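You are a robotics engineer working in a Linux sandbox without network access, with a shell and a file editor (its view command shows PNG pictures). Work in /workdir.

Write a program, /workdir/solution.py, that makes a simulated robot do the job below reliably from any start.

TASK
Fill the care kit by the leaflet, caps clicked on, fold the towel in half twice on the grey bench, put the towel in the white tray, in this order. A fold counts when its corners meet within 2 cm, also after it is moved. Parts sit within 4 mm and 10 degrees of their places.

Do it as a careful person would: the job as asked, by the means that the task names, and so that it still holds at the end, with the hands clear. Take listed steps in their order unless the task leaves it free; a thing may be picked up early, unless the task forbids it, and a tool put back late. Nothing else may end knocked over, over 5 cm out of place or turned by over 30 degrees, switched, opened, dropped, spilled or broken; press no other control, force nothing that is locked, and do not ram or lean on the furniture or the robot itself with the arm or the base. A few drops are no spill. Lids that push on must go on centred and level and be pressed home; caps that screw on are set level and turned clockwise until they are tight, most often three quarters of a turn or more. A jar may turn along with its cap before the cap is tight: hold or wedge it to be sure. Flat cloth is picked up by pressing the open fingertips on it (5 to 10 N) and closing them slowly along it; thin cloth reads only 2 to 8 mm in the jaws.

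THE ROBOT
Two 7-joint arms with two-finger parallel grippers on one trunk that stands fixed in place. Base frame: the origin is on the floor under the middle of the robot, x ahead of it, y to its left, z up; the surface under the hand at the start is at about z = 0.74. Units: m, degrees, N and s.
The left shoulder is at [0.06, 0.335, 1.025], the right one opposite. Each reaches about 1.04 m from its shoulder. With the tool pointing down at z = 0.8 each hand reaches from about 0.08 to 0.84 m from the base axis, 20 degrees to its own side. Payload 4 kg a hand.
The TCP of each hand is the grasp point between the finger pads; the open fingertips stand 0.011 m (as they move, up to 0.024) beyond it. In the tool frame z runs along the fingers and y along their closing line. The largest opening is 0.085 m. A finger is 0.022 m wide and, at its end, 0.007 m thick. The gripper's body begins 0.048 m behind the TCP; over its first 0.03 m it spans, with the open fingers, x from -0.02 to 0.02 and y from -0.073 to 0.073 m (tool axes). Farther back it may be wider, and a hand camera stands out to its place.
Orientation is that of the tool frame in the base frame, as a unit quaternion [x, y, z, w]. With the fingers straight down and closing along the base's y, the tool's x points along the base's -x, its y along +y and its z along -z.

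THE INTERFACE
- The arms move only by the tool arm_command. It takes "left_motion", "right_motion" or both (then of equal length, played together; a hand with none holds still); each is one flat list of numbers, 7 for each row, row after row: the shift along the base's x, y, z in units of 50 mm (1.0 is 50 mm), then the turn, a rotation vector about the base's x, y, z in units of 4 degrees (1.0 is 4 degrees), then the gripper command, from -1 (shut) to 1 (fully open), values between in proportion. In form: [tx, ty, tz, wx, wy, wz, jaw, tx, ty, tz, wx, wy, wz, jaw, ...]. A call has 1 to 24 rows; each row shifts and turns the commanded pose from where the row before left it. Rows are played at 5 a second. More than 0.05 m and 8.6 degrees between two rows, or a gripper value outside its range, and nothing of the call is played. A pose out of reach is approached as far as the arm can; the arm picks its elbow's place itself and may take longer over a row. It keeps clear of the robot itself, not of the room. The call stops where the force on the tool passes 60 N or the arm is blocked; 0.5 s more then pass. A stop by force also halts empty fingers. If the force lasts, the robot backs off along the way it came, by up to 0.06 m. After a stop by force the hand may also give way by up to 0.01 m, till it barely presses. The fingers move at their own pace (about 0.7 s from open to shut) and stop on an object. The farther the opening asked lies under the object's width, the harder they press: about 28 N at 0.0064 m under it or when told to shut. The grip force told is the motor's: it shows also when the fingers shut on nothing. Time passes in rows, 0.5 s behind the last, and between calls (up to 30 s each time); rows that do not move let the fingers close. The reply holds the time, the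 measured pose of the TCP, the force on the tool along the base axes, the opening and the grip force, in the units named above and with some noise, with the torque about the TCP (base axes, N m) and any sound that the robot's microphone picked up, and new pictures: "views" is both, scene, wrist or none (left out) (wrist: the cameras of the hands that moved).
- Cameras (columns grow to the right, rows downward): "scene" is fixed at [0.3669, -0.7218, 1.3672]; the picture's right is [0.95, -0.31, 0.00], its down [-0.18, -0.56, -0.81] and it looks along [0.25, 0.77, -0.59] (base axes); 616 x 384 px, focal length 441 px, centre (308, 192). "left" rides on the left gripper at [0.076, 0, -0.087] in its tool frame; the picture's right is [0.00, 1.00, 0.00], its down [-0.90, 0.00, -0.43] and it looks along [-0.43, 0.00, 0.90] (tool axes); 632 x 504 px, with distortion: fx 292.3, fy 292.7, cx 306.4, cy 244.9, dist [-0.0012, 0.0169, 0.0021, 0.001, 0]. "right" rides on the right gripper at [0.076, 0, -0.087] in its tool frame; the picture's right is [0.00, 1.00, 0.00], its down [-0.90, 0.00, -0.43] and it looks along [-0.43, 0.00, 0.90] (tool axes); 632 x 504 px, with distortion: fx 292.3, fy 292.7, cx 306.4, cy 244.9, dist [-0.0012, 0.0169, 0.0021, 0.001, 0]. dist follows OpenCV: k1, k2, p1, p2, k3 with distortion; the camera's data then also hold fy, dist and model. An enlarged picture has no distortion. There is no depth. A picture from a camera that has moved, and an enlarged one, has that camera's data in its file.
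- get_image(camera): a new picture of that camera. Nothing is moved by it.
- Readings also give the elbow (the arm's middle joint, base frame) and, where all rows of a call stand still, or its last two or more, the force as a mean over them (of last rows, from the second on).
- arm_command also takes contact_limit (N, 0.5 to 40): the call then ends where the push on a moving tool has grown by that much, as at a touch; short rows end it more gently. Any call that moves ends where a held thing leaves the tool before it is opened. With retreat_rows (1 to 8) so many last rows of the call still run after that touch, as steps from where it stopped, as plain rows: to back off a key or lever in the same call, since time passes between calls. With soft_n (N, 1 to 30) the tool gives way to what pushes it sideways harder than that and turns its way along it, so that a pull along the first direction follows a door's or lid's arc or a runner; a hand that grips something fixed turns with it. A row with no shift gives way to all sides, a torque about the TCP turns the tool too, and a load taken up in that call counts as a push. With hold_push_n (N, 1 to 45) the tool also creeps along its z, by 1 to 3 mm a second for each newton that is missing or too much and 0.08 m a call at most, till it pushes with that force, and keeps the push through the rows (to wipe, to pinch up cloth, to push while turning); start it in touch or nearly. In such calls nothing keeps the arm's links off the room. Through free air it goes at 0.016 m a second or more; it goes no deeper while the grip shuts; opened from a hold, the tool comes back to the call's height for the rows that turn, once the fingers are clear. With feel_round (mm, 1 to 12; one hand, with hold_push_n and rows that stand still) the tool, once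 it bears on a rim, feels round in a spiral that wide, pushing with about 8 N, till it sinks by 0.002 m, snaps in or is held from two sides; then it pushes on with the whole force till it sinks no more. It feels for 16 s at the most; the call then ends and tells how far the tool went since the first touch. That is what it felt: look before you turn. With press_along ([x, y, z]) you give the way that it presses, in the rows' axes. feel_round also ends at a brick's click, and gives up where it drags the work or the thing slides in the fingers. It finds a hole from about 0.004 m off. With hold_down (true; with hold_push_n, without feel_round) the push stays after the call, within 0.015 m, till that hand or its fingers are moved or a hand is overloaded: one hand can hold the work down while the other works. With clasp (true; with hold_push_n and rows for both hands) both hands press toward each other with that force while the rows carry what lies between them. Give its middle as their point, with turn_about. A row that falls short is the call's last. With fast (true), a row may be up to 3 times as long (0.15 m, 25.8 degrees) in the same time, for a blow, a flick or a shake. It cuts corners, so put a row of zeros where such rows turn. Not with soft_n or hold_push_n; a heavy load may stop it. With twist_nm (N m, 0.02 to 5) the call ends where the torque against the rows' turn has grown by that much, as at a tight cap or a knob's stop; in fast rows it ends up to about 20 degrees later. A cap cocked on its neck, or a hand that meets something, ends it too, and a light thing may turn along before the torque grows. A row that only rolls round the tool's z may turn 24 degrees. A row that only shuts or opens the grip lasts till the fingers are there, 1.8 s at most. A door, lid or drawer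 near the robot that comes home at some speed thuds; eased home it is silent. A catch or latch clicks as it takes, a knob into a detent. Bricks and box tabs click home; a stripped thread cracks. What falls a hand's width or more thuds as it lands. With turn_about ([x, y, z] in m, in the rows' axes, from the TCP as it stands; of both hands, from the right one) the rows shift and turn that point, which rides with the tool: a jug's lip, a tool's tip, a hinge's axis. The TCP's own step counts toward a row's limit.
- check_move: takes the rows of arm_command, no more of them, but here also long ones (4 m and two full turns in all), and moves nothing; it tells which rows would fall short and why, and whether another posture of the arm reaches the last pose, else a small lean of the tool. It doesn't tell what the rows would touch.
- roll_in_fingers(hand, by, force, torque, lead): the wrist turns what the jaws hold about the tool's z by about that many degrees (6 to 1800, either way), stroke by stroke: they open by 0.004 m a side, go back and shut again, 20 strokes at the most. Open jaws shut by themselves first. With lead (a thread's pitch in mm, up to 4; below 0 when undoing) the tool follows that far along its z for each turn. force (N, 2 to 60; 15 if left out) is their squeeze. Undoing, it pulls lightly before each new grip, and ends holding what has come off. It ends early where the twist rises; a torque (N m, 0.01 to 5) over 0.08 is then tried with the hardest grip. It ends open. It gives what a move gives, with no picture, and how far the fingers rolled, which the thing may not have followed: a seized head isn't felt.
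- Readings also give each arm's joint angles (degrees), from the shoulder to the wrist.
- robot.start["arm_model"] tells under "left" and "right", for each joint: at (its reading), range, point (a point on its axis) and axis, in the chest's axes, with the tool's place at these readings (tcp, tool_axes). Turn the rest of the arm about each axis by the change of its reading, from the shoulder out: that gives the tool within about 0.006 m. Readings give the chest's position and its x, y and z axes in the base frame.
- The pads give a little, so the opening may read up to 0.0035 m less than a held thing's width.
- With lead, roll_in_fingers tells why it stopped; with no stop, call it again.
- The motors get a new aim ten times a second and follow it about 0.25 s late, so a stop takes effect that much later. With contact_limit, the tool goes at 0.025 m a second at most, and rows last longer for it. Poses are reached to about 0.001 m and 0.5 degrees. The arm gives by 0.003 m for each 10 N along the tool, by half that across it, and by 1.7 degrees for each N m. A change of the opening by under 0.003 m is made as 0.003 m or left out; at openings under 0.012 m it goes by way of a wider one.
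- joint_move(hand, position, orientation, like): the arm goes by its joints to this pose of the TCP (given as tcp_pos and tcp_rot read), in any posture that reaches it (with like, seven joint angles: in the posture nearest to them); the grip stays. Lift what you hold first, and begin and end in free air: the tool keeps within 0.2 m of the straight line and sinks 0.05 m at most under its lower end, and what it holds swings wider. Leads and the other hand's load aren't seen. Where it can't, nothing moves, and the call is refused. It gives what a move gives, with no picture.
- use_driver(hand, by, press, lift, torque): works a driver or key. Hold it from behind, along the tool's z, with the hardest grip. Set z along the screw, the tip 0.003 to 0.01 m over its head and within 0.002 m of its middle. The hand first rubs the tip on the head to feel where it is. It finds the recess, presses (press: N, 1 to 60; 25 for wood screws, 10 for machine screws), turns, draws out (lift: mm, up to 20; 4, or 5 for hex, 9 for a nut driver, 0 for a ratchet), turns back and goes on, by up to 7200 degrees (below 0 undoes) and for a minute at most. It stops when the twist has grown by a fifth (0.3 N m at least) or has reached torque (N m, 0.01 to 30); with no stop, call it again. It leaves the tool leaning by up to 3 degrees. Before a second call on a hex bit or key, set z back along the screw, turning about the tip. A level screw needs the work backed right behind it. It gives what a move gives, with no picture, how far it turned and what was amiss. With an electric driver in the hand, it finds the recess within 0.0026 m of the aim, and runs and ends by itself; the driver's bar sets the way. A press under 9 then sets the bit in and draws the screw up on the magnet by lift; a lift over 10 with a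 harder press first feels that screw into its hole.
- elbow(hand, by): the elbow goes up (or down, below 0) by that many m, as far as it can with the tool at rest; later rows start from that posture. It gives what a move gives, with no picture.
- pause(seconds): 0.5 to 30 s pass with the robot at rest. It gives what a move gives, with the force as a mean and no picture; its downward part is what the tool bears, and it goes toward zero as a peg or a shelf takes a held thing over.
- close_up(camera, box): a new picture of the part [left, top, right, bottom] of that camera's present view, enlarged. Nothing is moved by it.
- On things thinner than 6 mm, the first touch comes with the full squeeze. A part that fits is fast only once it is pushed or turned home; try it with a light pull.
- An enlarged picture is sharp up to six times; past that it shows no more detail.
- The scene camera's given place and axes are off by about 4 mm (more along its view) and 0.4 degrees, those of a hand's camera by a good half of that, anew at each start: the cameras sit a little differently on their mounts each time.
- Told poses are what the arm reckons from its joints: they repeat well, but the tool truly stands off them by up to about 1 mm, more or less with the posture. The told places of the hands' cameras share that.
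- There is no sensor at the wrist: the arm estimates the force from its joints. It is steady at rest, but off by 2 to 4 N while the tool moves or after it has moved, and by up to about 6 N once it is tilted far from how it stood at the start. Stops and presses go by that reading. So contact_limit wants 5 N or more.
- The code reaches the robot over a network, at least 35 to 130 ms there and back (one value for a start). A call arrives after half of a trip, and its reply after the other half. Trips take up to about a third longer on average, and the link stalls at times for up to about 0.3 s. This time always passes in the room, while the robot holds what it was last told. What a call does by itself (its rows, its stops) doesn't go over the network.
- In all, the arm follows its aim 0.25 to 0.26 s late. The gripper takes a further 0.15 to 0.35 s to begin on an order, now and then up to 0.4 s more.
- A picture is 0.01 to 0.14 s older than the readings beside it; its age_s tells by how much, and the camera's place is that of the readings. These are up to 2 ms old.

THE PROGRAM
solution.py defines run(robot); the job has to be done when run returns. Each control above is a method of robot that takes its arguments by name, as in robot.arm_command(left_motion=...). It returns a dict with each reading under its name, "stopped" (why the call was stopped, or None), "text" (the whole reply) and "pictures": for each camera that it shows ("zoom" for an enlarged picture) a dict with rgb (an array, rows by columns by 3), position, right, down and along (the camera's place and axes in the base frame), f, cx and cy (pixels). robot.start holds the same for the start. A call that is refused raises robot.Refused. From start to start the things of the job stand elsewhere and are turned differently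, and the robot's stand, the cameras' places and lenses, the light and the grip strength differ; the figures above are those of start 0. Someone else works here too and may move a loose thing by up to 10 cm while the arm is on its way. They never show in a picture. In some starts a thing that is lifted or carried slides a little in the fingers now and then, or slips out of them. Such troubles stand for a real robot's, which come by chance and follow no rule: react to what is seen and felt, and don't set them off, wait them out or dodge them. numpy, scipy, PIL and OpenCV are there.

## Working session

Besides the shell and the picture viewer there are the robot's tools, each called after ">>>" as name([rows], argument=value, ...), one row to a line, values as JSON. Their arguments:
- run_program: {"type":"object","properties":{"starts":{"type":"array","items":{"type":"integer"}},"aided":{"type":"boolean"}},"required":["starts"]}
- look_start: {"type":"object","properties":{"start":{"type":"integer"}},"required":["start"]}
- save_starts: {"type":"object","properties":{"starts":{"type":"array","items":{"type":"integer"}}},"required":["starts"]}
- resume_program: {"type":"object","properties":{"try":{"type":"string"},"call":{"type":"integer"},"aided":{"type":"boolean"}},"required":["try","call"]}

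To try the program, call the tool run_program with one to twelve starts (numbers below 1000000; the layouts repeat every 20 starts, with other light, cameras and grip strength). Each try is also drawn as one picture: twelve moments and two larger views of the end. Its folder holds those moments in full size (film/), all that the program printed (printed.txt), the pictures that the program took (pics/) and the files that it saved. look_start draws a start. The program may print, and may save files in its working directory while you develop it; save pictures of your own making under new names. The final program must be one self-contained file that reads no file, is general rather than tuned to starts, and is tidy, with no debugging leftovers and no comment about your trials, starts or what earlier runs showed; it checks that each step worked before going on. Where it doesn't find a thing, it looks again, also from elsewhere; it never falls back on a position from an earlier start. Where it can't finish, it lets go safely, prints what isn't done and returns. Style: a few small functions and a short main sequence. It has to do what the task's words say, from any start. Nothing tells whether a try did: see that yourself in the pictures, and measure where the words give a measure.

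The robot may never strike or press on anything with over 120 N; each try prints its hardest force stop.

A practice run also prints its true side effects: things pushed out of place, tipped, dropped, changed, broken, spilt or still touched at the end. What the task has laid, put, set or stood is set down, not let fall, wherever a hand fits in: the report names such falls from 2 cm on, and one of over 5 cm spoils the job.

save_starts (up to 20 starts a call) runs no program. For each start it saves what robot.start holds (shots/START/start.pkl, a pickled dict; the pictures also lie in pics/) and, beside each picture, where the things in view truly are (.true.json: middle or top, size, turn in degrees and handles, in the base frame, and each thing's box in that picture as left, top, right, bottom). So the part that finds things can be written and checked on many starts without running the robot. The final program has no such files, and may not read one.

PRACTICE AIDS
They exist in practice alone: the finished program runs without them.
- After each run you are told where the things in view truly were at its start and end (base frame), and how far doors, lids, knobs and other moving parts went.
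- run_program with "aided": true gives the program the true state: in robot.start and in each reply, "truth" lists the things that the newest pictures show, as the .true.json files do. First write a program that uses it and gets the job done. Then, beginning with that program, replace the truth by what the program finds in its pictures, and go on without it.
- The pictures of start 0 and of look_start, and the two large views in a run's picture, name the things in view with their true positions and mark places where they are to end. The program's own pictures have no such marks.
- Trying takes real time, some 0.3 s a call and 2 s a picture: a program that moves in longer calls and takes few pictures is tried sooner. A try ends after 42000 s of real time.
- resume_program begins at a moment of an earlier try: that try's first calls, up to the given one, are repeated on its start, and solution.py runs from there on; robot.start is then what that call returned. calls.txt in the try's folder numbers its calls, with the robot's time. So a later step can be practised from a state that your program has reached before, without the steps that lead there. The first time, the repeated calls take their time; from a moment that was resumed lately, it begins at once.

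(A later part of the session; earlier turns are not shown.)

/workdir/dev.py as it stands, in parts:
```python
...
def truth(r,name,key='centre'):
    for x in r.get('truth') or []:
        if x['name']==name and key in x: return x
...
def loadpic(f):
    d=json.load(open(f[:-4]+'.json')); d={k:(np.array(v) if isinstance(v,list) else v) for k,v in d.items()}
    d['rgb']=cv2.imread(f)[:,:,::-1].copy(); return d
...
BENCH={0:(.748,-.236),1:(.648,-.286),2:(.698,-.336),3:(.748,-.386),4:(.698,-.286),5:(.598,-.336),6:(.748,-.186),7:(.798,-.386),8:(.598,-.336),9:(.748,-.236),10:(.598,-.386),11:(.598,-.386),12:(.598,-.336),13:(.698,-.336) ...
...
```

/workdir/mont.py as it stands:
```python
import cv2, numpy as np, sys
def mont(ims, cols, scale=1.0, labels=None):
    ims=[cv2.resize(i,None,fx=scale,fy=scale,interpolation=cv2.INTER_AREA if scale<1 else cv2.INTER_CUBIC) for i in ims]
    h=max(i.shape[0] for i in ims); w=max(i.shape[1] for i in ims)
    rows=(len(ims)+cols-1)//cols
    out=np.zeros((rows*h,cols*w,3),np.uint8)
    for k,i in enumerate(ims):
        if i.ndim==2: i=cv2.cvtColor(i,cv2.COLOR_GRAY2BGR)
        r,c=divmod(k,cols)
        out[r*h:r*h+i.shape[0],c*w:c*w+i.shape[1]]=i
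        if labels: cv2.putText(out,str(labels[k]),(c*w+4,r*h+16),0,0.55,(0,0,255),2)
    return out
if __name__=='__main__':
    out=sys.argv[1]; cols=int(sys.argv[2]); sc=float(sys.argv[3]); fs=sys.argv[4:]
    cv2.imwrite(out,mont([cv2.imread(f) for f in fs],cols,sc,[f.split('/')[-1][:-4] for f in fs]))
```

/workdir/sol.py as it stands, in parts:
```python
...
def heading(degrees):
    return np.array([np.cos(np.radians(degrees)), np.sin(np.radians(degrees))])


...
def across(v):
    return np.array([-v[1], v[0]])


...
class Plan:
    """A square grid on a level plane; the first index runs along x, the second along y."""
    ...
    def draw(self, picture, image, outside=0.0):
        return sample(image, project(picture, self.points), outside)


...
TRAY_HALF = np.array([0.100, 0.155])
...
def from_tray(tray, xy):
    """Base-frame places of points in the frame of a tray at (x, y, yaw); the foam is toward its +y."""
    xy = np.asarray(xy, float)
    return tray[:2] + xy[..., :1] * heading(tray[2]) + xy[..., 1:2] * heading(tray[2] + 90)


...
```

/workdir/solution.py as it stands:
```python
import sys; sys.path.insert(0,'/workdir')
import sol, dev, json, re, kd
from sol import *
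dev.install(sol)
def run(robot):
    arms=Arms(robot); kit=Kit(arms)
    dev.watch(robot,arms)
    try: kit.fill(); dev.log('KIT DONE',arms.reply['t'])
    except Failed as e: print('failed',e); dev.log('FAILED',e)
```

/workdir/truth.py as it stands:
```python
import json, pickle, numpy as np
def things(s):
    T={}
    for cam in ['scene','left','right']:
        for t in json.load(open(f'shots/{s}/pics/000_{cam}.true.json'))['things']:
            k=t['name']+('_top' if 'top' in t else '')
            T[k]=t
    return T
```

>>> run_program(starts=[28,30,52,47], aided=true)

```text
start 28: the program ran to its end; ended at 263 s after 129 calls; force stops 0; side effects: none; picture: runs/017_start28/film.png
truly, at the start (base frame, m): white tray middle [0.346, -0.428, 0.751], turned -10.0 degrees; lens mist bottle middle [0.406, -0.434, 0.781], turned -10.0 degrees; black dust blower middle [0.293, -0.417, 0.79], turned -10.0 degrees; anti-fog dropper middle [0.277, -0.475, 0.774], turned -10.0 degrees; seal grease pot middle [0.336, -0.485, 0.761], turned -10.0 degrees; purple lens brush middle [0.395, -0.495, 0.773], turned -10.0 degrees; yellow swab tube middle [0.353, -0.425, 0.775], turned -10.0 degrees; blue mist cap middle [0.261, -0.529, 0.756], turned -10.0 degrees; green dropper cap middle [0.393, -0.552, 0.754], turned -10.0 degrees; orange grease lid middle [0.308, -0.537, 0.749], turned -10.0 degrees; purple brush cap middle [0.354, -0.545, 0.757], turned -10.0 degrees; towel middle [0.402, 0.022, 0.769], its own corners [[0.505, -0.005, 0.744], [0.477, 0.084, 0.741], [0.321, 0.021, 0.742], [0.375, -0.054, 0.741]], 29% lying open; grey bench top [0.598, -0.336, 0.74], turned 90.0 degrees; white tray top [0.336, -0.482, 0.744], turned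 -10.0 degrees; care kit leaflet middle [0.722, -0.206, 0.873], turned -85.0 degrees
truly, at the end (base frame, m): white tray middle [0.346, -0.428, 0.751], turned -10.0 degrees; lens mist bottle middle [0.304, -0.295, 0.783], turned -9.0 degrees; black dust blower middle [0.368, -0.307, 0.792], turned -9.0 degrees; anti-fog dropper middle [0.431, -0.316, 0.776], turned -5.0 degrees; seal grease pot middle [0.295, -0.347, 0.763], turned -13.0 degrees; purple lens brush middle [0.359, -0.361, 0.775], turned -10.0 degrees; yellow swab tube middle [0.421, -0.37, 0.777], turned -10.0 degrees; blue mist cap middle [0.304, -0.295, 0.812], turned -10.0 degrees; green dropper cap middle [0.431, -0.316, 0.8], turned -11.0 degrees; orange grease lid middle [0.295, -0.347, 0.78], turned -10.0 degrees; purple brush cap middle [0.359, -0.361, 0.795], turned -10.0 degrees; towel middle [0.402, 0.022, 0.769], its own corners [[0.505, -0.005, 0.744], [0.477, 0.084, 0.741], [0.321, 0.021, 0.742], [0.375, -0.054, 0.741]], 29% lying open; grey bench top [0.598, -0.336, 0.74], turned 90.0 degrees; white tray top [0.337, -0.482, 0.744], turned -10.0 degrees; care kit leaflet middle [0.722, -0.206, 0.873], turned -85.0 degrees

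start 30: the program ran to its end; ended at 252 s after 113 calls; force stops 0; side effects: none; picture: runs/017_start30/film.png
truly, at the start (base frame, m): white tray middle [0.36, -0.478, 0.751], turned 17.0 degrees; lens mist bottle middle [0.416, -0.457, 0.781], turned 17.0 degrees; black dust blower middle [0.308, -0.492, 0.79], turned 17.0 degrees; anti-fog dropper middle [0.32, -0.551, 0.774], turned 17.0 degrees; seal grease pot middle [0.377, -0.533, 0.761], turned 17.0 degrees; purple lens brush middle [0.434, -0.516, 0.773], turned 17.0 degrees; yellow swab tube middle [0.366, -0.472, 0.775], turned 17.0 degrees; blue mist cap middle [0.33, -0.606, 0.756], turned 17.0 degrees; green dropper cap middle [0.458, -0.567, 0.754], turned 17.0 degrees; orange grease lid middle [0.375, -0.593, 0.749], turned 17.0 degrees; purple brush cap middle [0.42, -0.579, 0.757], turned 17.0 degrees; towel middle [0.396, -0.045, 0.769], its own corners [[0.502, -0.066, 0.744], [0.443, 0.029, 0.741], [0.315, -0.055, 0.741], [0.375, -0.122, 0.741]], 28% lying open; grey bench top [0.598, -0.386, 0.74], turned 90.0 degrees; white tray top [0.376, -0.531, 0.744], turned 17.0 degrees; care kit leaflet middle [0.721, -0.254, 0.873], turned -98.0 degrees; teal t-shirt middle [0.607, -0.906, 0.772], its own corners (two of the hem, then the upper outer ends) [[0.593, -0.821, 0.742], [0.611, -0.898, 0.741], [0.509, -0.954, 0.741], [0.681, -0.849, 0.741]], the middle of its top edge [0.579, -0.996, 0.742], 21% lying open
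truly, at the end (base frame, m): white tray middle [0.36, -0.478, 0.751], turned 17.0 degrees; lens mist bottle middle [0.261, -0.378, 0.783], turned 37.0 degrees; black dust blower middle [0.323, -0.361, 0.792], turned 18.0 degrees; anti-fog dropper middle [0.385, -0.341, 0.776], turned 18.0 degrees; seal grease pot middle [0.277, -0.429, 0.763], turned 14.0 degrees; purple lens brush middle [0.341, -0.414, 0.775], turned 30.0 degrees; yellow swab tube middle [0.401, -0.393, 0.777], turned 17.0 degrees; blue mist cap middle [0.261, -0.378, 0.812], turned 19.0 degrees; green dropper cap middle [0.385, -0.341, 0.8], turned 8.0 degrees; orange grease lid middle [0.277, -0.429, 0.78], turned 16.0 degrees; purple brush cap middle [0.341, -0.414, 0.795], turned 22.0 degrees; towel middle [0.396, -0.045, 0.769], its own corners [[0.502, -0.066, 0.744], [0.443, 0.029, 0.741], [0.315, -0.055, 0.741], [0.375, -0.122, 0.741]], 28% lying open; grey bench top [0.598, -0.386, 0.74], turned 90.0 degrees; white tray top [0.376, -0.531, 0.744], turned 17.0 degrees; care kit leaflet middle [0.721, -0.254, 0.873], turned -98.0 degrees

start 52: the program ran to its end; ended at 236 s after 113 calls; force stops 0; side effects: none; picture: runs/017_start52/film.png
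truly, at the start (base frame, m): white tray middle [0.419, -0.351, 0.751], turned -99.0 degrees; lens mist bottle middle [0.414, -0.411, 0.781], turned -99.0 degrees; black dust blower middle [0.43, -0.298, 0.79], turned -99.0 degrees; anti-fog dropper middle [0.371, -0.282, 0.774], turned -99.0 degrees; seal grease pot middle [0.362, -0.342, 0.761], turned -99.0 degrees; purple lens brush middle [0.352, -0.401, 0.773], turned -99.0 degrees; yellow swab tube middle [0.422, -0.358, 0.775], turned -99.0 degrees; blue mist cap middle [0.317, -0.268, 0.756], turned -99.0 degrees; green dropper cap middle [0.296, -0.4, 0.754], turned -99.0 degrees; orange grease lid middle [0.31, -0.314, 0.749], turned -99.0 degrees; purple brush cap middle [0.302, -0.361, 0.757], turned -99.0 degrees; towel middle [0.463, 0.112, 0.769], its own corners [[0.533, 0.032, 0.743], [0.544, 0.137, 0.741], [0.391, 0.149, 0.742], [0.4, 0.061, 0.741]], 28% lying open; grey bench top [0.598, -0.336, 0.74], turned 90.0 degrees; white tray top [0.365, -0.342, 0.744], turned -99.0 degrees; care kit leaflet middle [0.721, -0.206, 0.873], turned -85.0 degrees
truly, at the end (base frame, m): white tray middle [0.419, -0.355, 0.751], turned -99.0 degrees; lens mist bottle middle [0.551, -0.311, 0.783], turned -100.0 degrees; black dust blower middle [0.542, -0.375, 0.792], turned -99.0 degrees; anti-fog dropper middle [0.531, -0.438, 0.776], turned -100.0 degrees; seal grease pot middle [0.499, -0.304, 0.763], turned -99.0 degrees; purple lens brush middle [0.486, -0.367, 0.775], turned -100.0 degrees; yellow swab tube middle [0.478, -0.43, 0.777], turned -99.0 degrees; blue mist cap middle [0.551, -0.311, 0.812], turned -100.0 degrees; green dropper cap middle [0.531, -0.438, 0.8], turned -100.0 degrees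; orange grease lid middle [0.499, -0.304, 0.78], turned -100.0 degrees; purple brush cap middle [0.486, -0.367, 0.795], turned -99.0 degrees; towel middle [0.463, 0.112, 0.769], its own corners [[0.533, 0.032, 0.743], [0.544, 0.137, 0.741], [0.391, 0.149, 0.742], [0.4, 0.061, 0.741]], 28% lying open; grey bench top [0.598, -0.336, 0.74], turned 90.0 degrees; white tray top [0.365, -0.346, 0.744], turned -99.0 degrees; care kit leaflet middle [0.721, -0.206, 0.873], turned -85.0 degrees

start 47: the program ran to its end; ended at 223 s after 108 calls; force stops 0; side effects: none; picture: runs/017_start47/film.png
truly, at the start (base frame, m): white tray middle [0.628, -0.425, 0.751], turned 75.0 degrees; lens mist bottle middle [0.639, -0.366, 0.781], turned 75.0 degrees; black dust blower middle [0.612, -0.477, 0.79], turned 75.0 degrees; anti-fog dropper middle [0.669, -0.498, 0.774], turned 75.0 degrees; seal grease pot middle [0.684, -0.44, 0.761], turned 75.0 degrees; purple lens brush middle [0.699, -0.382, 0.773], turned 75.0 degrees; yellow swab tube middle [0.626, -0.417, 0.775], turned 75.0 degrees; blue mist cap middle [0.722, -0.518, 0.756], turned 75.0 degrees; green dropper cap middle [0.755, -0.388, 0.754], turned 75.0 degrees; orange grease lid middle [0.734, -0.472, 0.749], turned 75.0 degrees; purple brush cap middle [0.745, -0.427, 0.757], turned 75.0 degrees; towel middle [0.546, 0.017, 0.77], its own corners [[0.637, -0.042, 0.745], [0.622, 0.064, 0.741], [0.468, 0.039, 0.742], [0.494, -0.046, 0.741]], 28% lying open; grey bench top [0.798, -0.386, 0.74], turned 90.0 degrees; white tray top [0.681, -0.439, 0.744], turned 75.0 degrees
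truly, at the end (base frame, m): white tray middle [0.628, -0.425, 0.751], turned 75.0 degrees; lens mist bottle middle [0.493, -0.455, 0.783], turned 75.0 degrees; black dust blower middle [0.509, -0.393, 0.792], turned 75.0 degrees; anti-fog dropper middle [0.525, -0.331, 0.776], turned 75.0 degrees; seal grease pot middle [0.545, -0.469, 0.763], turned 74.0 degrees; purple lens brush middle [0.563, -0.409, 0.775], turned 73.0 degrees; yellow swab tube middle [0.577, -0.346, 0.777], turned 76.0 degrees; blue mist cap middle [0.493, -0.455, 0.812], turned 75.0 degrees; green dropper cap middle [0.525, -0.331, 0.8], turned 75.0 degrees; orange grease lid middle [0.545, -0.469, 0.78], turned 76.0 degrees; purple brush cap middle [0.563, -0.409, 0.795], turned 77.0 degrees; towel middle [0.546, 0.017, 0.77], its own corners [[0.637, -0.042, 0.745], [0.622, 0.064, 0.741], [0.468, 0.039, 0.742], [0.494, -0.046, 0.741]], 28% lying open; grey bench top [0.798, -0.386, 0.74], turned 90.0 degrees; white tray top [0.681, -0.439, 0.744], turned 75.0 degrees
```

```bash
cd /workdir && for s in 28 30 52 47; do echo == $s; grep -E "^[a-z]|grip|aim|above|felt|MOVED|!!|tilt" runs/017_start$s/log.txt | grep -v survey | cut -c1-110 | sed 's/stopped in row/stop/' | tr '\n' ' ' | sed -E 's/ (mist bottle|blower|dropper|swab tube|brush|grease pot|purple cap|orange lid|green cap|blue cap)  +grip/\n\1 grip/g; s/  +/ /g' | cut -c1-330; echo; done
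```

```text
== 28
mist bottle grip [0.0111, 160.1385, 3.0] aim [[-0.0, -0.1, -0.2], [0.0, 0.0, 0.0]] true tilt 1 above 0.0003
blower grip [0.0108, 128.7884, 3.0] aim [[-0.0, 0.7, -0.4], [0.0, 0.0, 0.0]] true tilt 1 above -0.0001
dropper grip [0.0111, 131.1691, 3.0] aim [[0.0, 0.8, 0.2], [0.0, 0.0, 0.0]] true tilt 0 above 0.0011
swab tube grip [0.012, 131.0943, 0.0] aim [[-0.0, 0.6, -0.4], [0.0, 0.0, 0.0]] true tilt 1 above -0.0003
brush grip [0.006, 42.4383, 0.0]
brush grip [0.0063, 222.442, 0.0] aim [[0.0, -1.3, -0.3], [0.0, 0.0, 0.0]] true tilt 0 above 0.0139 !! stop 3 (right hand): it sank and bears again, or is held from two sides; the commanded pose is no felt
grease pot grip [0.0063, 123.3671, 9.0] aim [[-0.3, 0.5, -1.8], [0.0, 0.0, 0.0]] true tilt 0 above 0.0
purple cap grip [0.0085, 132.3606, 0.0] aim [[-0.0, 0.7, -0.6], [0.0, 0.0, 0.0]] aimerr [-0.5, 0.8] 0 above 0.0012
orange lid grip [0.006, 120.6349, 6.0] aim [[0.0, 0.6, 0.2], [-0.3, -0.2, 0.0]] aimerr [-1.1, 0.5] 0 above 0.0015
green cap grip [0.0116, 158.8728, 0.0] aim [[0.0, -0.5, -0.3], [0.2, 0.6, 0.0]] aimerr [-0.8, 0.7] 0 above 0.0012
blue cap grip [0.0085, 171.8256, 6.0] aim [[0.0, -1.4, 0.5], [0.1, 0.1, -0.0]] aimerr [1.2, -0.1] 0 above 0.0013 

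== 30
mist bottle grip [0.0093, 157.3077, 9.0] aim [[-0.1, -1.0, -0.6], [0.0, 0.0, 0.0]] true tilt 1 above 0.0002
blower grip [0.012, 155.7744, 0.0] aim [[-0.0, -1.7, -0.7], [0.0, 0.0, 0.0]] true tilt 1 above -0.0007
dropper grip [0.012, 156.3853, 0.0] aim [[0.0, -0.9, -0.3], [0.0, 0.0, 0.0]] true tilt 1 above -0.0002
swab tube grip [0.012, 156.022, 0.0] aim [[0.0, -1.4, 0.1], [0.0, 0.0, 0.0]] true tilt 1 above -0.0002
brush grip [0.0061, 146.2682, 0.0] aim [[0.0, -1.0, 0.6], [0.0, 0.0, 0.0]] true tilt 0 above -0.0002
grease pot grip [0.0077, 76.049, 12.0] aim [[-0.1, -1.0, -0.3], [0.0, 0.0, 0.0]] true tilt 1 above 0.0
purple cap grip [0.0086, 58.0073, 0.0] aim [[-0.0, -1.5, -1.1], [-1.5, -0.9, 0.0]] aimerr [-1.2, -0.4] 0 above 0.0076 felt
orange lid grip [0.0064, 152.853, 3.0] aim [[0.2, -0.7, 4.4], [-1.4, -0.1, 0.1]] aimerr [-0.9, -0.2] 3 above 0.0016
green cap grip [0.0117, 181.8691, 0.0] aim [[-0.0, -0.7, -0.4], [0.0, 0.4, 0.0]] aimerr [-0.3, 0.1] 1 above 0.0011
blue cap grip [0.008, 199.0003, 9.0] aim [[-0.0, -0.3, -0.1], [-0.1, 0.2, 0.0]] aimerr [-0.1, 0.5] 0 above 0.0091 felt 

== 52
mist bottle grip [0.0115, 231.9737, 0.0] aim [[-0.0, -0.9, 0.1], [0.0, 0.0, 0.0]] true tilt 1 above -0.0003
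blower grip [0.0119, 221.8809, 0.0] aim [[0.0, -1.1, -0.1], [0.0, 0.0, 0.0]] true tilt 1 above -0.0003
dropper grip [0.012, 221.8751, 0.0] aim [[-0.0, -0.9, -0.5], [0.0, 0.0, 0.0]] true tilt 1 above -0.0007
swab tube grip [0.012, 220.381, 0.0] aim [[0.0, -1.0, -0.3], [0.0, 0.0, 0.0]] true tilt 0 above -0.0004
brush grip [0.0062, 211.238, 0.0] aim [[0.0, -1.2, -0.4], [0.0, 0.0, 0.0]] true tilt 1 above 0.0136 MOVED white tray [0.419, -0.351, 0.751] [0.419, -0.355, 0.751] -99.0 -99.0 0 t 120.3 tcp [0.4832, -0.3685, 0 MOVED lens mist bottle [0.553, -0.307, 0.783] [0.552, -0.312, 0.783] -100.0 -100.0 0 t 120.3 tcp [0.4832, -0 MOVED black 
grease pot grip [0.0102, 202.9339, 0.0] aim [[0.0, -0.6, -0.2], [0.0, 0.0, 0.0]] true tilt 0 above -0.0002
purple cap grip [0.0062, 222.0301, 6.0] aim [[0.0, -1.2, 0.0], [0.0, 0.0, 0.0]] aimerr [-0.7, 0.2] 0 above 0.0011
orange lid grip [0.005, 217.0043, 3.0] aim [[-0.0, -1.4, -0.1], [-0.4, -0.0, 0.0]] aimerr [0.0, 0.3] 0 above 0.0012
green cap grip [0.0096, 224.5859, 6.0] aim [[-0.1, -0.6, -0.8], [0.6, -0.5, -0.1]] aimerr [-0.1, -0.1] 1 above 0.0007
blue cap grip [0.0093, 258.966, 0.0] aim [[-0.0, -1.1, -0.4], [1.1, -0.4, 0.0]] aimerr [0.4, -1.0] 0 above 0.001 

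== 47
mist bottle grip [0.0115, 224.9867, 0.0] aim [[-0.0, -0.6, -0.3], [0.0, 0.0, 0.0]] true tilt 0 above 0.0
blower grip [0.0119, 217.6511, 0.0] aim [[0.0, -0.5, 0.2], [0.0, 0.0, 0.0]] true tilt 0 above -0.0001
dropper grip [0.012, 217.0276, 0.0] aim [[0.0, -0.6, -0.3], [0.0, 0.0, 0.0]] true tilt 0 above 0.0
swab tube grip [0.012, 215.7638, 0.0] aim [[0.0, -0.5, -0.2], [0.0, 0.0, 0.0]] true tilt 1 above -0.0003
brush grip [0.0062, 127.9038, 0.0] aim [[0.0, 0.1, 0.0], [0.0, 0.0, 0.0]] true tilt 0 above 0.0
grease pot grip [0.0083, 130.4996, 0.0] aim [[0.0, 0.1, 0.4], [0.0, 0.0, 0.0]] true tilt 0 above 0.0
purple cap grip [0.0081, 116.3995, 0.0] aim [[-0.0, 0.7, -0.4], [0.0, 0.0, 0.0]] aimerr [-0.7, 0.3] 0 above 0.0011
orange lid grip [0.007, 120.4947, 0.0] aim [[-0.0, 0.4, -1.0], [-0.3, -0.2, 0.0]] aimerr [-0.5, -0.4] 0 above 0.0011
green cap grip [0.0117, 91.6633, 0.0] aim [[-0.0, 1.0, -0.4], [0.1, -0.3, 0.0]] aimerr [0.2, 0.2] 0 above 0.0013
blue cap grip [0.0114, 76.5803, 0.0] aim [[0.0, 1.3, -1.4], [0.2, -0.2, 0.0]] aimerr [-0.1, -0.3] 0 above 0.001 
```

```bash
cd /workdir
cp solution.py exp_kit2.py; ls runs/010_start1 runs/010_start1/pics; cat runs/010_start1/log.txt | cut -c1-230; cat vz.py
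```

```text
runs/010_start1:
calls.txt
film
film.png
log.txt
pics
printed.txt
solution.py

runs/010_start1/pics:
000_left.json
000_left.png
000_right.json
000_right.png
000_scene.json
000_scene.png
001_left.json
001_left.png
001_right.json
001_right.png
003_left.json
003_left.png
003_right.json
003_right.png
016_left.json
016_left.png
016_right.json
016_right.png
028_left.json
028_left.png
029_right.json
029_right.png
031_left.json
031_left.png
032_right.json
032_right.png
037_left.json
037_left.png
037_right.json
037_right.png
look area 0.0233 t6.6 real12 stop=None |l [0.495, 0.118, 1.092] F[-2.0, -1.0, 0.0] w85.2 |r [0.493, -0.324, 1.02] F[-0.4, -0.9, 0.1] w85.2
      [[596, 22, 2], [560, 118, 1], [413, 60, 2], [461, -16, 1]] 0.29 0.838
[([0.415, -0.028], 95, 0.29), ([0.462, -0.011], 162, 0.0), ([0.596, -0.001], 123, 0.06), ([0.628, 0.036], 80, 0.52), ([0.571, 0.115], 144, 0.0), ([0.56, 0.154], 63, 0.09), ([0.438, 0.129], 95, 0.36), ([0.428, 0.099], 187, 0.0), ([
pair [ 0.415 -0.028] [0.628 0.036] 0.78 False False
down       t13.5 real27 stop=None |l [0.607, 0.034, 0.764] F[-2.5, 0.2, 5.5] w36.0 |r [0.42, -0.005, 0.765] F[-0.4, -1.7, 5.3] w36.0
      [[598, 18, 3], [560, 117, 1], [411, 60, 2], [461, -14, 1]] 0.3 0.827
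shut       t15.6 real44 stop=None |l [0.608, 0.033, 0.766] F[1.8, -1.6, 5.9] w2.4 |r [0.42, -0.004, 0.767] F[-0.3, -0.8, 5.9] w7.1
      [[596, 30, 1], [560, 117, 1], [405, 50, 2], [466, -15, 1]] 0.27 0.825
lifted     t19.6 real78 stop=None |l [0.298, 0.226, 1.085] F[-1.4, -0.9, -1.0] w2.4 |r [0.297, 0.044, 1.087] F[1.5, -1.2, -0.2] w3.2
      [[298, 217, 310], [273, 210, 100], [270, -11, 188], [312, 41, 271]] 0.17 1.09
taut       t22.2 real97 stop=stopped in row 10 (left hand): the force |l [0.298, 0.265, 1.085] F[-1.3, -3.5, 0.8] w2.4 |r [0.298, 0.006, 1.087] F[0.5, 3.1, -1.2] w3.2
      [[290, 258, 312], [275, 206, 100], [280, -51, 186], [290, 45, 281]] 0.14 1.09
span 0.252
laid       t27.2 real131 stop=None |l [0.617, 0.259, 0.777] F[-1.3, -2.4, 0.7] w2.4 |r [0.617, 0.008, 0.777] F[0.3, 2.0, 0.7] w3.2
      [[606, 254, 9], [394, 205, 5], [495, -71, 4], [579, 39, 1]] 0.69 0.78
look area 0.0671 t32.7 real153 stop=None |l [0.467, 0.073, 1.093] F[-0.4, -1.2, 0.2] w85.2 |r [0.466, -0.253, 1.02] F[-0.6, -1.1, -0.2] w85.2
      [[636, 295, 1], [395, 198, 5], [504, -76, 4], [582, 43, 1]] 0.78 0.767
[([0.503, -0.079], 90, 0.97), ([0.642, -0.034], 119, 0.1), ([0.661, 0.269], 115, 0.04), ([0.64, 0.288], 111, 0.09), ([0.394, 0.195], 90, 0.96)]
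pair [0.394 0.195] [ 0.503 -0.079] 3.42 True True
down       t38.3 real163 stop=None |l [0.416, 0.184, 0.764] F[-1.0, -1.3, 7.2] w36.7 |r [0.513, -0.058, 0.764] F[-0.4, -0.9, 4.1] w36.4
      [[636, 295, 1], [396, 197, 6], [505, -75, 5], [582, 43, 1]] 0.78 0.767
shut       t40.4 real177 stop=None |l [0.417, 0.184, 0.766] F[-0.7, -0.6, 7.9] w2.4 |r [0.513, -0.057, 0.766] F[0.7, -1.2, 5.4] w2.7
      [[643, 294, 2], [414, 189, 13], [512, -55, 15], [573, 42, 1]] 0.74 0.763
lifted     t44.0 real200 stop=None |l [0.297, 0.259, 1.085] F[-0.7, -1.1, -0.6] w2.4 |r [0.297, 0.006, 1.084] F[0.9, -2.2, -0.5] w2.7
      [[302, 288, 60], [296, 265, 332], [297, 9, 334], [295, 10, 62]] 0.12 1.081
taut       t45.4 real208 stop=stopped in row 4 (right hand): the force |l [0.297, 0.267, 1.085] F[-0.2, -2.2, 0.3] w2.4 |r [0.297, -0.002, 1.084] F[0.8, 0.4, -1.6] w2.7
      [[295, 288, 60], [296, 274, 332], [297, 1, 334], [289, 15, 62]] 0.08 1.081
span 0.266
half       t49.9 real233 stop=None |l [0.567, 0.266, 0.868] F[-1.4, -1.6, 0.4] w2.4 |r [0.567, 0.0, 0.868] F[0.8, 0.6, -0.9] w2.7
      [[363, 290, 1], [566, 273, 116], [567, 3, 118], [365, 9, 6]] 0.7 0.864
   corner left [([0.364, 0.29], 83, 0.76)]
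   corner right [([0.359, 0.008], 81, 0.77)]
back       t52.8 real253 stop=None |l [0.444, 0.28, 0.824] F[-0.4, -0.6, -0.2] w2.4 |r [0.438, 0.014, 0.824] F[-0.7, -0.6, -0.8] w2.7
      [[358, 292, 1], [444, 286, 71], [438, 16, 74], [370, 9, 6]] 0.52 0.82
   corner left [([0.358, 0.292], 82, 0.83)]
   corner right [([0.366, 0.008], 85, 0.9), ([0.434, -0.032], 56, 0.0)]
back       t54.9 real270 stop=None |l [0.394, 0.284, 0.776] F[0.3, -2.1, 0.8] w2.4 |r [0.4, 0.018, 0.776] F[-0.4, -0.7, -1.1] w2.7
      [[345, 297, 1], [393, 290, 23], [400, 20, 26], [371, 11, 6]] 0.5 0.772
folded     t58.3 real283 stop=None |l [0.363, 0.284, 0.879] F[-1.1, -0.9, -0.4] w45.2 |r [0.37, 0.017, 0.879] F[-0.9, -1.1, 0.5] w45.6
      [[343, 294, 1], [361, 286, 8], [377, 15, 17], [366, 10, 6]] 0.49 0.758
!! fell short {'left': [0.467, 0.073, 1.092, 270.0, 0.0, 9.0, 0.085], 'right': [0.467, -0.25, 1.02, 225.0, 0.0, 0.0, 0.085]}
!! ['t: 61.0', 'left_tcp_pos: [0.4585, 0.0931, 1.0721]', 'left_force: [0.0, -0.7, -0.8]', 'left_joint angles: [175.4, -47.3, 91.3, 72.6, 51.2, 108.5, -161.1]', 'left hand out of reach, approached as far as the arm can: row 7 (row 
after1     t61.0 real289 stop=None |l [0.458, 0.093, 1.072] F[0.0, -0.7, -0.8] w85.2 |r [0.466, -0.251, 1.02] F[-1.4, -0.8, -1.0] w85.2
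      [[343, 294, 1], [361, 286, 8], [377, 15, 17], [366, 10, 6]] 0.49 0.758
[([0.365, 0.006], 87, 0.92), ([0.51, -0.009], 78, 0.66), ([0.489, 0.3], 81, 0.76), ([0.342, 0.291], 90, 0.88)]
from sol import *
from dev import *
from mont import mont
def looks(run,centre=None):
    s=int(run.split('start')[-1]); bx,by=BENCH[s%20]; out=[]
    for f in sorted(glob.glob(f'runs/{run}/pics/*_left.png'))[1:]:
        p=loadpic(f); plan=Plan(centre or [bx-0.19,by+0.43],0.25,0.001,0.742)
        im=plan.draw(p,p['rgb'][:,:,::-1].copy()); out.append(im)
    return out
if __name__=='__main__':
    ims=[];lab=[]; n=int(sys.argv[1])
    for r in sys.argv[2:]:
        L=looks(r)[:n]; ims+=L+[np.zeros((501,501,3),np.uint8)]*(n-len(L)); lab+=[r[-7:]]*n
    cv2.imwrite('viz/a.png',mont(ims,n,0.58,lab))
```

View /workdir/runs/010_start1/film.png

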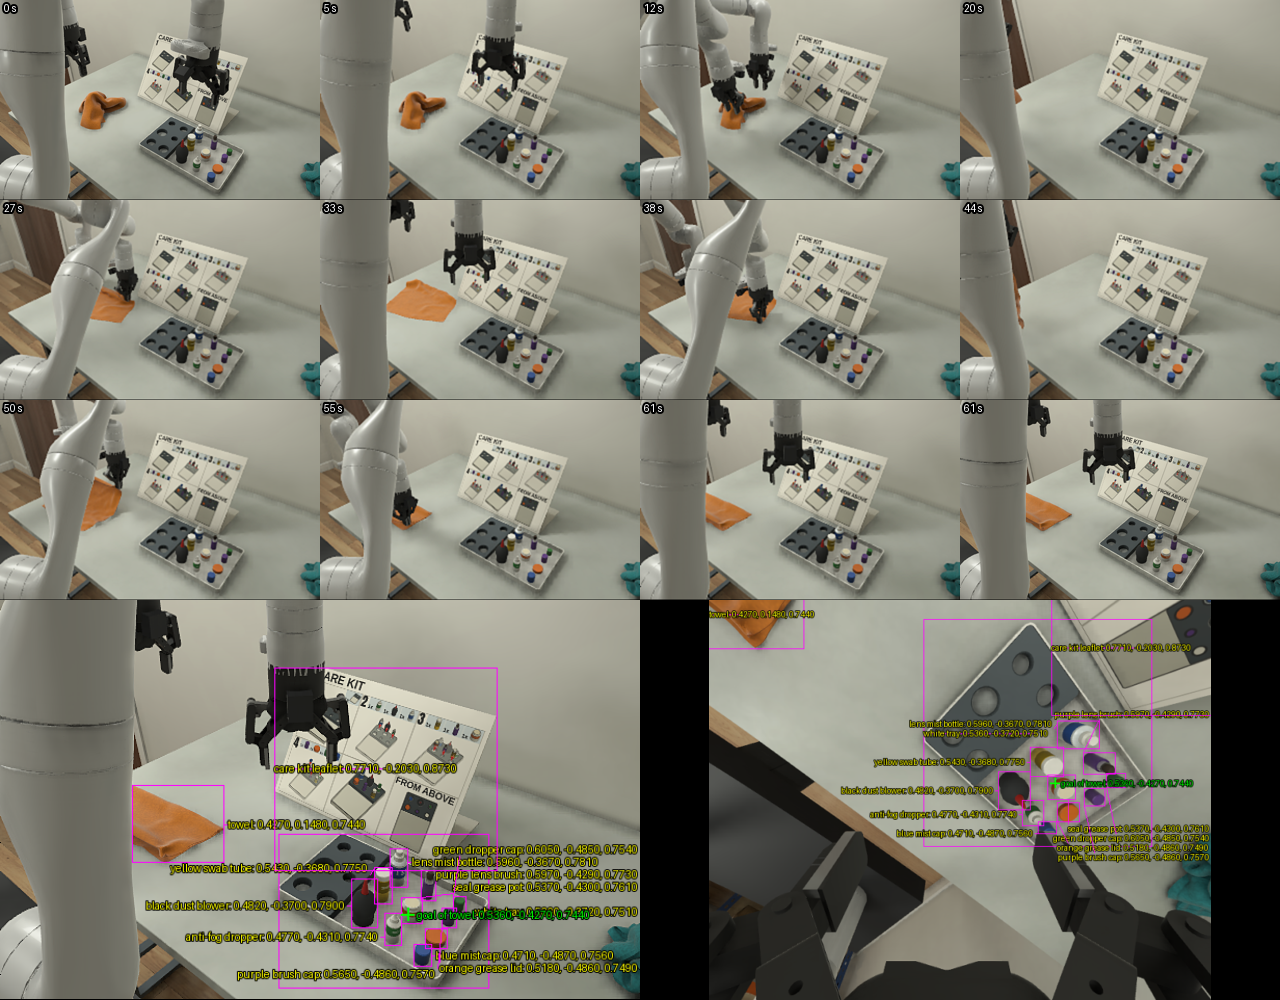

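```bash
cd /workdir && cat > v1.py <<'E'
from sol import *
from dev import *
from mont import mont
ims=[];lab=[]
for s in (1,4,8,15,18):
    fs=sorted(glob.glob(f'runs/010_start{s}/pics/*_left.png')); bx,by=BENCH[s%20]
    for f in (fs[2],fs[3],fs[-1]):
        p=loadpic(f); plan=Plan([bx-0.19,by+0.43],0.21,0.001,0.742)
        ims.append(plan.draw(p,p['rgb'][:,:,::-1].copy())); lab.append(f[9:])
order=[i*3+k for k in range(3) for i in range(5)]
cv2.imwrite('viz/a.png',mont([ims[i] for i in order],5,0.7,[lab[i] for i in order]))
E
python3 v1.py; for s in 4 8 15 18; do echo == $s; grep -A1 -E "^(half|back|folded|shut)" runs/010_start$s/log.txt | grep -v "^--" | tail -10 | sed -E 's/real[0-9]+ stop=None//; s/F\[[^]]*\]//g' | paste - - | cut -c1-200; done
```

```text
== 4
shut       t55.9  |l [0.463, 0.2, 0.765]  w2.7 |r [0.552, -0.041, 0.766]  w2.7	      [[649, 251, 1], [456, 216, 1], [559, -59, 4], [711, 53, 1]] 0.72 0.775
half       t65.5  |l [0.617, 0.268, 0.869]  w2.7 |r [0.617, 0.002, 0.869]  w2.3	      [[409, 291, 11], [613, 281, 99], [617, -17, 107], [410, 10, 17]] 0.73 0.859
back       t68.5  |l [0.476, 0.282, 0.824]  w2.7 |r [0.482, 0.017, 0.824]  w2.3	      [[401, 293, 8], [473, 296, 53], [481, -2, 63], [417, 10, 16]] 0.52 0.814
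back       t70.6  |l [0.43, 0.284, 0.776]  w2.7 |r [0.447, 0.019, 0.775]  w2.3	      [[387, 293, 8], [427, 297, 4], [448, 0, 14], [420, 9, 13]] 0.5 0.766
folded     t74.6  |l [0.401, 0.282, 0.879]  w44.9 |r [0.418, 0.017, 0.879]  w45.2	      [[378, 293, 2], [408, 299, 1], [421, 3, 4], [417, 8, 1]] 0.49 0.758
== 8
shut       t45.0  |l [0.352, 0.124, 0.765]  w2.7 |r [0.47, -0.107, 0.765]  w2.4	      [[579, 209, 1], [345, 137, 7], [478, -123, 4], [608, 8, 1]] 0.76 0.762
half       t54.3  |l [0.517, 0.217, 0.869]  w2.7 |r [0.517, -0.05, 0.868]  w2.4	      [[306, 232, 3], [516, 233, 110], [517, -67, 107], [307, -52, 3]] 0.73 0.862
back       t57.5  |l [0.388, 0.22, 0.824]  w2.7 |r [0.381, -0.046, 0.824]  w2.4	      [[305, 233, 3], [388, 236, 66], [381, -63, 63], [308, -52, 3]] 0.52 0.818
back       t59.9  |l [0.34, 0.222, 0.777]  w2.7 |r [0.339, -0.045, 0.776]  w2.4	      [[302, 234, 3], [340, 237, 19], [339, -62, 15], [308, -52, 3]] 0.49 0.771
folded     t63.5  |l [0.311, 0.222, 0.879]  w45.1 |r [0.309, -0.045, 0.879]  w45.1	      [[301, 234, 2], [307, 235, 5], [306, -61, 3], [308, -52, 1]] 0.49 0.76
== 15
shut       t89.1  |l [0.411, 0.223, 0.765]  w4.0 |r [0.416, -0.031, 0.766]  w4.3	      [[412, 232, 26], [658, 237, 2], [658, -52, 15], [415, -33, 17]] 0.92 0.766
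half       t98.6  |l [0.567, 0.216, 0.869]  w2.4 |r [0.567, -0.048, 0.87]  w2.4	      [[568, 225, 129], [395, 237, 10], [361, -47, 1], [567, -49, 121]] 0.71 0.869
back       t101.3  |l [0.475, 0.22, 0.825]  w2.4 |r [0.449, -0.041, 0.825]  w2.4	      [[477, 229, 84], [396, 237, 10], [360, -48, 1], [449, -42, 77]] 0.57 0.824
back       t103.4  |l [0.432, 0.224, 0.777]  w2.4 |r [0.403, -0.038, 0.777]  w2.4	      [[434, 233, 36], [395, 236, 10], [358, -49, 1], [403, -39, 29]] 0.52 0.776
folded     t106.8  |l [0.402, 0.227, 0.88]  w44.9 |r [0.374, -0.035, 0.88]  w45.1	      [[406, 235, 33], [393, 234, 10], [355, -50, 1], [382, -36, 18]] 0.52 0.773
== 18
shut       t81.1  |l [0.408, 0.378, 0.765]  w3.3 |r [0.398, 0.128, 0.766]  w2.3	      [[398, 398, 18], [616, 370, 15], [647, 97, 20], [398, 125, 26]] 0.83 0.766
half       t90.3  |l [0.567, 0.361, 0.869]  w2.6 |r [0.567, 0.105, 0.87]  w2.3	      [[557, 387, 122], [400, 356, 1], [364, 91, 11], [566, 103, 130]] 0.72 0.87
back       t93.1  |l [0.484, 0.348, 0.824]  w2.6 |r [0.443, 0.096, 0.824]  w2.3	      [[478, 375, 78], [408, 353, 1], [348, 91, 11], [443, 93, 84]] 0.58 0.824
back       t95.4  |l [0.415, 0.335, 0.776]  w2.6 |r [0.38, 0.081, 0.777]  w2.3	      [[408, 361, 30], [411, 343, 1], [316, 89, 11], [379, 79, 37]] 0.53 0.777
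folded     t98.6  |l [0.384, 0.339, 0.88]  w44.9 |r [0.351, 0.084, 0.88]  w45.2	      [[386, 361, 26], [407, 342, 1], [311, 89, 10], [344, 81, 16]] 0.54 0.766
```

View /workdir/viz/a.png

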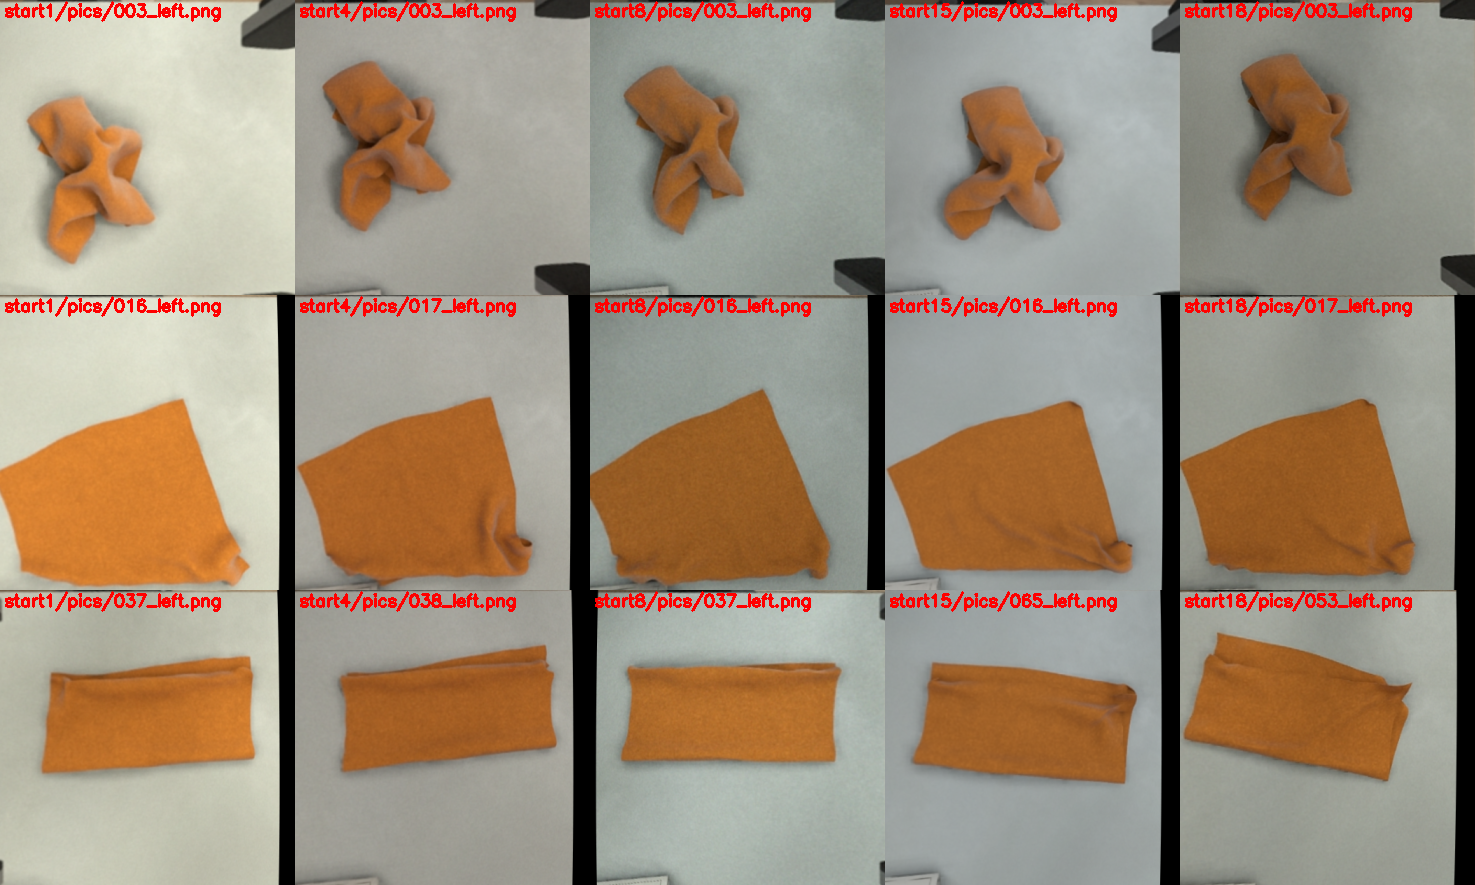

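```bash
cd /workdir && cat > t6.py <<'E'
import truth,numpy as np,dev
from sol import *
for s in range(20):
    T=truth.things(s); T=list(T.values()) if isinstance(T,dict) else T
    bx,by=dev.BENCH[s]; c=np.array([bx-.396,by+.6425])
    lf=[t for t in T if 'leaflet' in t['name']]; tr=[t for t in T if t['name']=='white tray' and 'centre' in t]
    if s==0: print(lf[0])
    o=f"{s} corner {c.round(3)}"
    if lf:
        t=lf[0]; u=heading(t['yaw']); v=across(u); sz=t['size']
        P=np.array([np.array(t['centre'][:2])+a*u*sz[0]/2+b*v*sz[1]/2 for a in(-1,1) for b in(-1,1)])-c
        P=P[np.argsort(-P[:,1])[:2]]; o+=f" leaflet left-front {P[P[:,0].argmin()].round(3)}"
    if tr:
        t=tr[0]; P=from_tray(np.r_[t['centre'][:2],t['yaw']],np.array([[1,1],[1,-1],[-1,1],[-1,-1]])*TRAY_HALF)-c
        o+=f" tray leftmost {P[P[:,1].argmax()].round(3)}"
    print(o)
E
python3 t6.py
```

```text
{'name': 'care kit leaflet', 'centre': [0.873, -0.117, 0.873], 'size': [0.42, 0.193, 0.265], 'yaw': -89.0, 'tilt': 0, 'foot_top_z': [0.74, 1.005], 'box': [311, 335, 653, 522]}
0 corner [0.352 0.406] leaflet left-front [ 0.421 -0.315] tray leftmost [ 0.163 -0.452]
1 corner [0.252 0.356] leaflet left-front [ 0.426 -0.348] tray leftmost [ 0.381 -0.572]
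2 corner [0.302 0.306] leaflet left-front [ 0.424 -0.332] tray leftmost [ 0.176 -0.464]
3 corner [0.352 0.256] tray leftmost [ 0.12 -0.5 ]
4 corner [0.302 0.356] tray leftmost [ 0.131 -0.509]
5 corner [0.202 0.306] leaflet left-front [ 0.448 -0.309] tray leftmost [ 0.074 -0.592]
6 corner [0.352 0.456] tray leftmost [ 0.153 -0.5  ]
7 corner [0.402 0.256] tray leftmost [ 0.102 -0.545]
8 corner [0.202 0.306] leaflet left-front [ 0.406 -0.312] tray leftmost [ 0.072 -0.564]
9 corner [0.352 0.406] leaflet left-front [ 0.42  -0.296] tray leftmost [ 0.27  -0.428]
10 corner [0.202 0.256] leaflet left-front [ 0.453 -0.289] tray leftmost [ 0.208 -0.557]
11 corner [0.202 0.256] leaflet left-front [ 0.413 -0.376] tray leftmost [ 0.159 -0.463]
12 corner [0.202 0.306] leaflet left-front [ 0.405 -0.312] tray leftmost [ 0.08  -0.534]
13 corner [0.302 0.306] tray leftmost [ 0.356 -0.606]
14 corner [0.302 0.356] tray leftmost [ 0.118 -0.486]
15 corner [0.252 0.306] leaflet left-front [ 0.407 -0.345] tray leftmost [ 0.345 -0.484]
16 corner [0.352 0.306] tray leftmost [ 0.189 -0.408]
17 corner [0.352 0.406] tray leftmost [ 0.204 -0.545]
18 corner [0.252 0.456] leaflet left-front [ 0.417 -0.314] tray leftmost [ 0.202 -0.542]
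19 corner [0.252 0.356] tray leftmost [ 0.198 -0.542]
```

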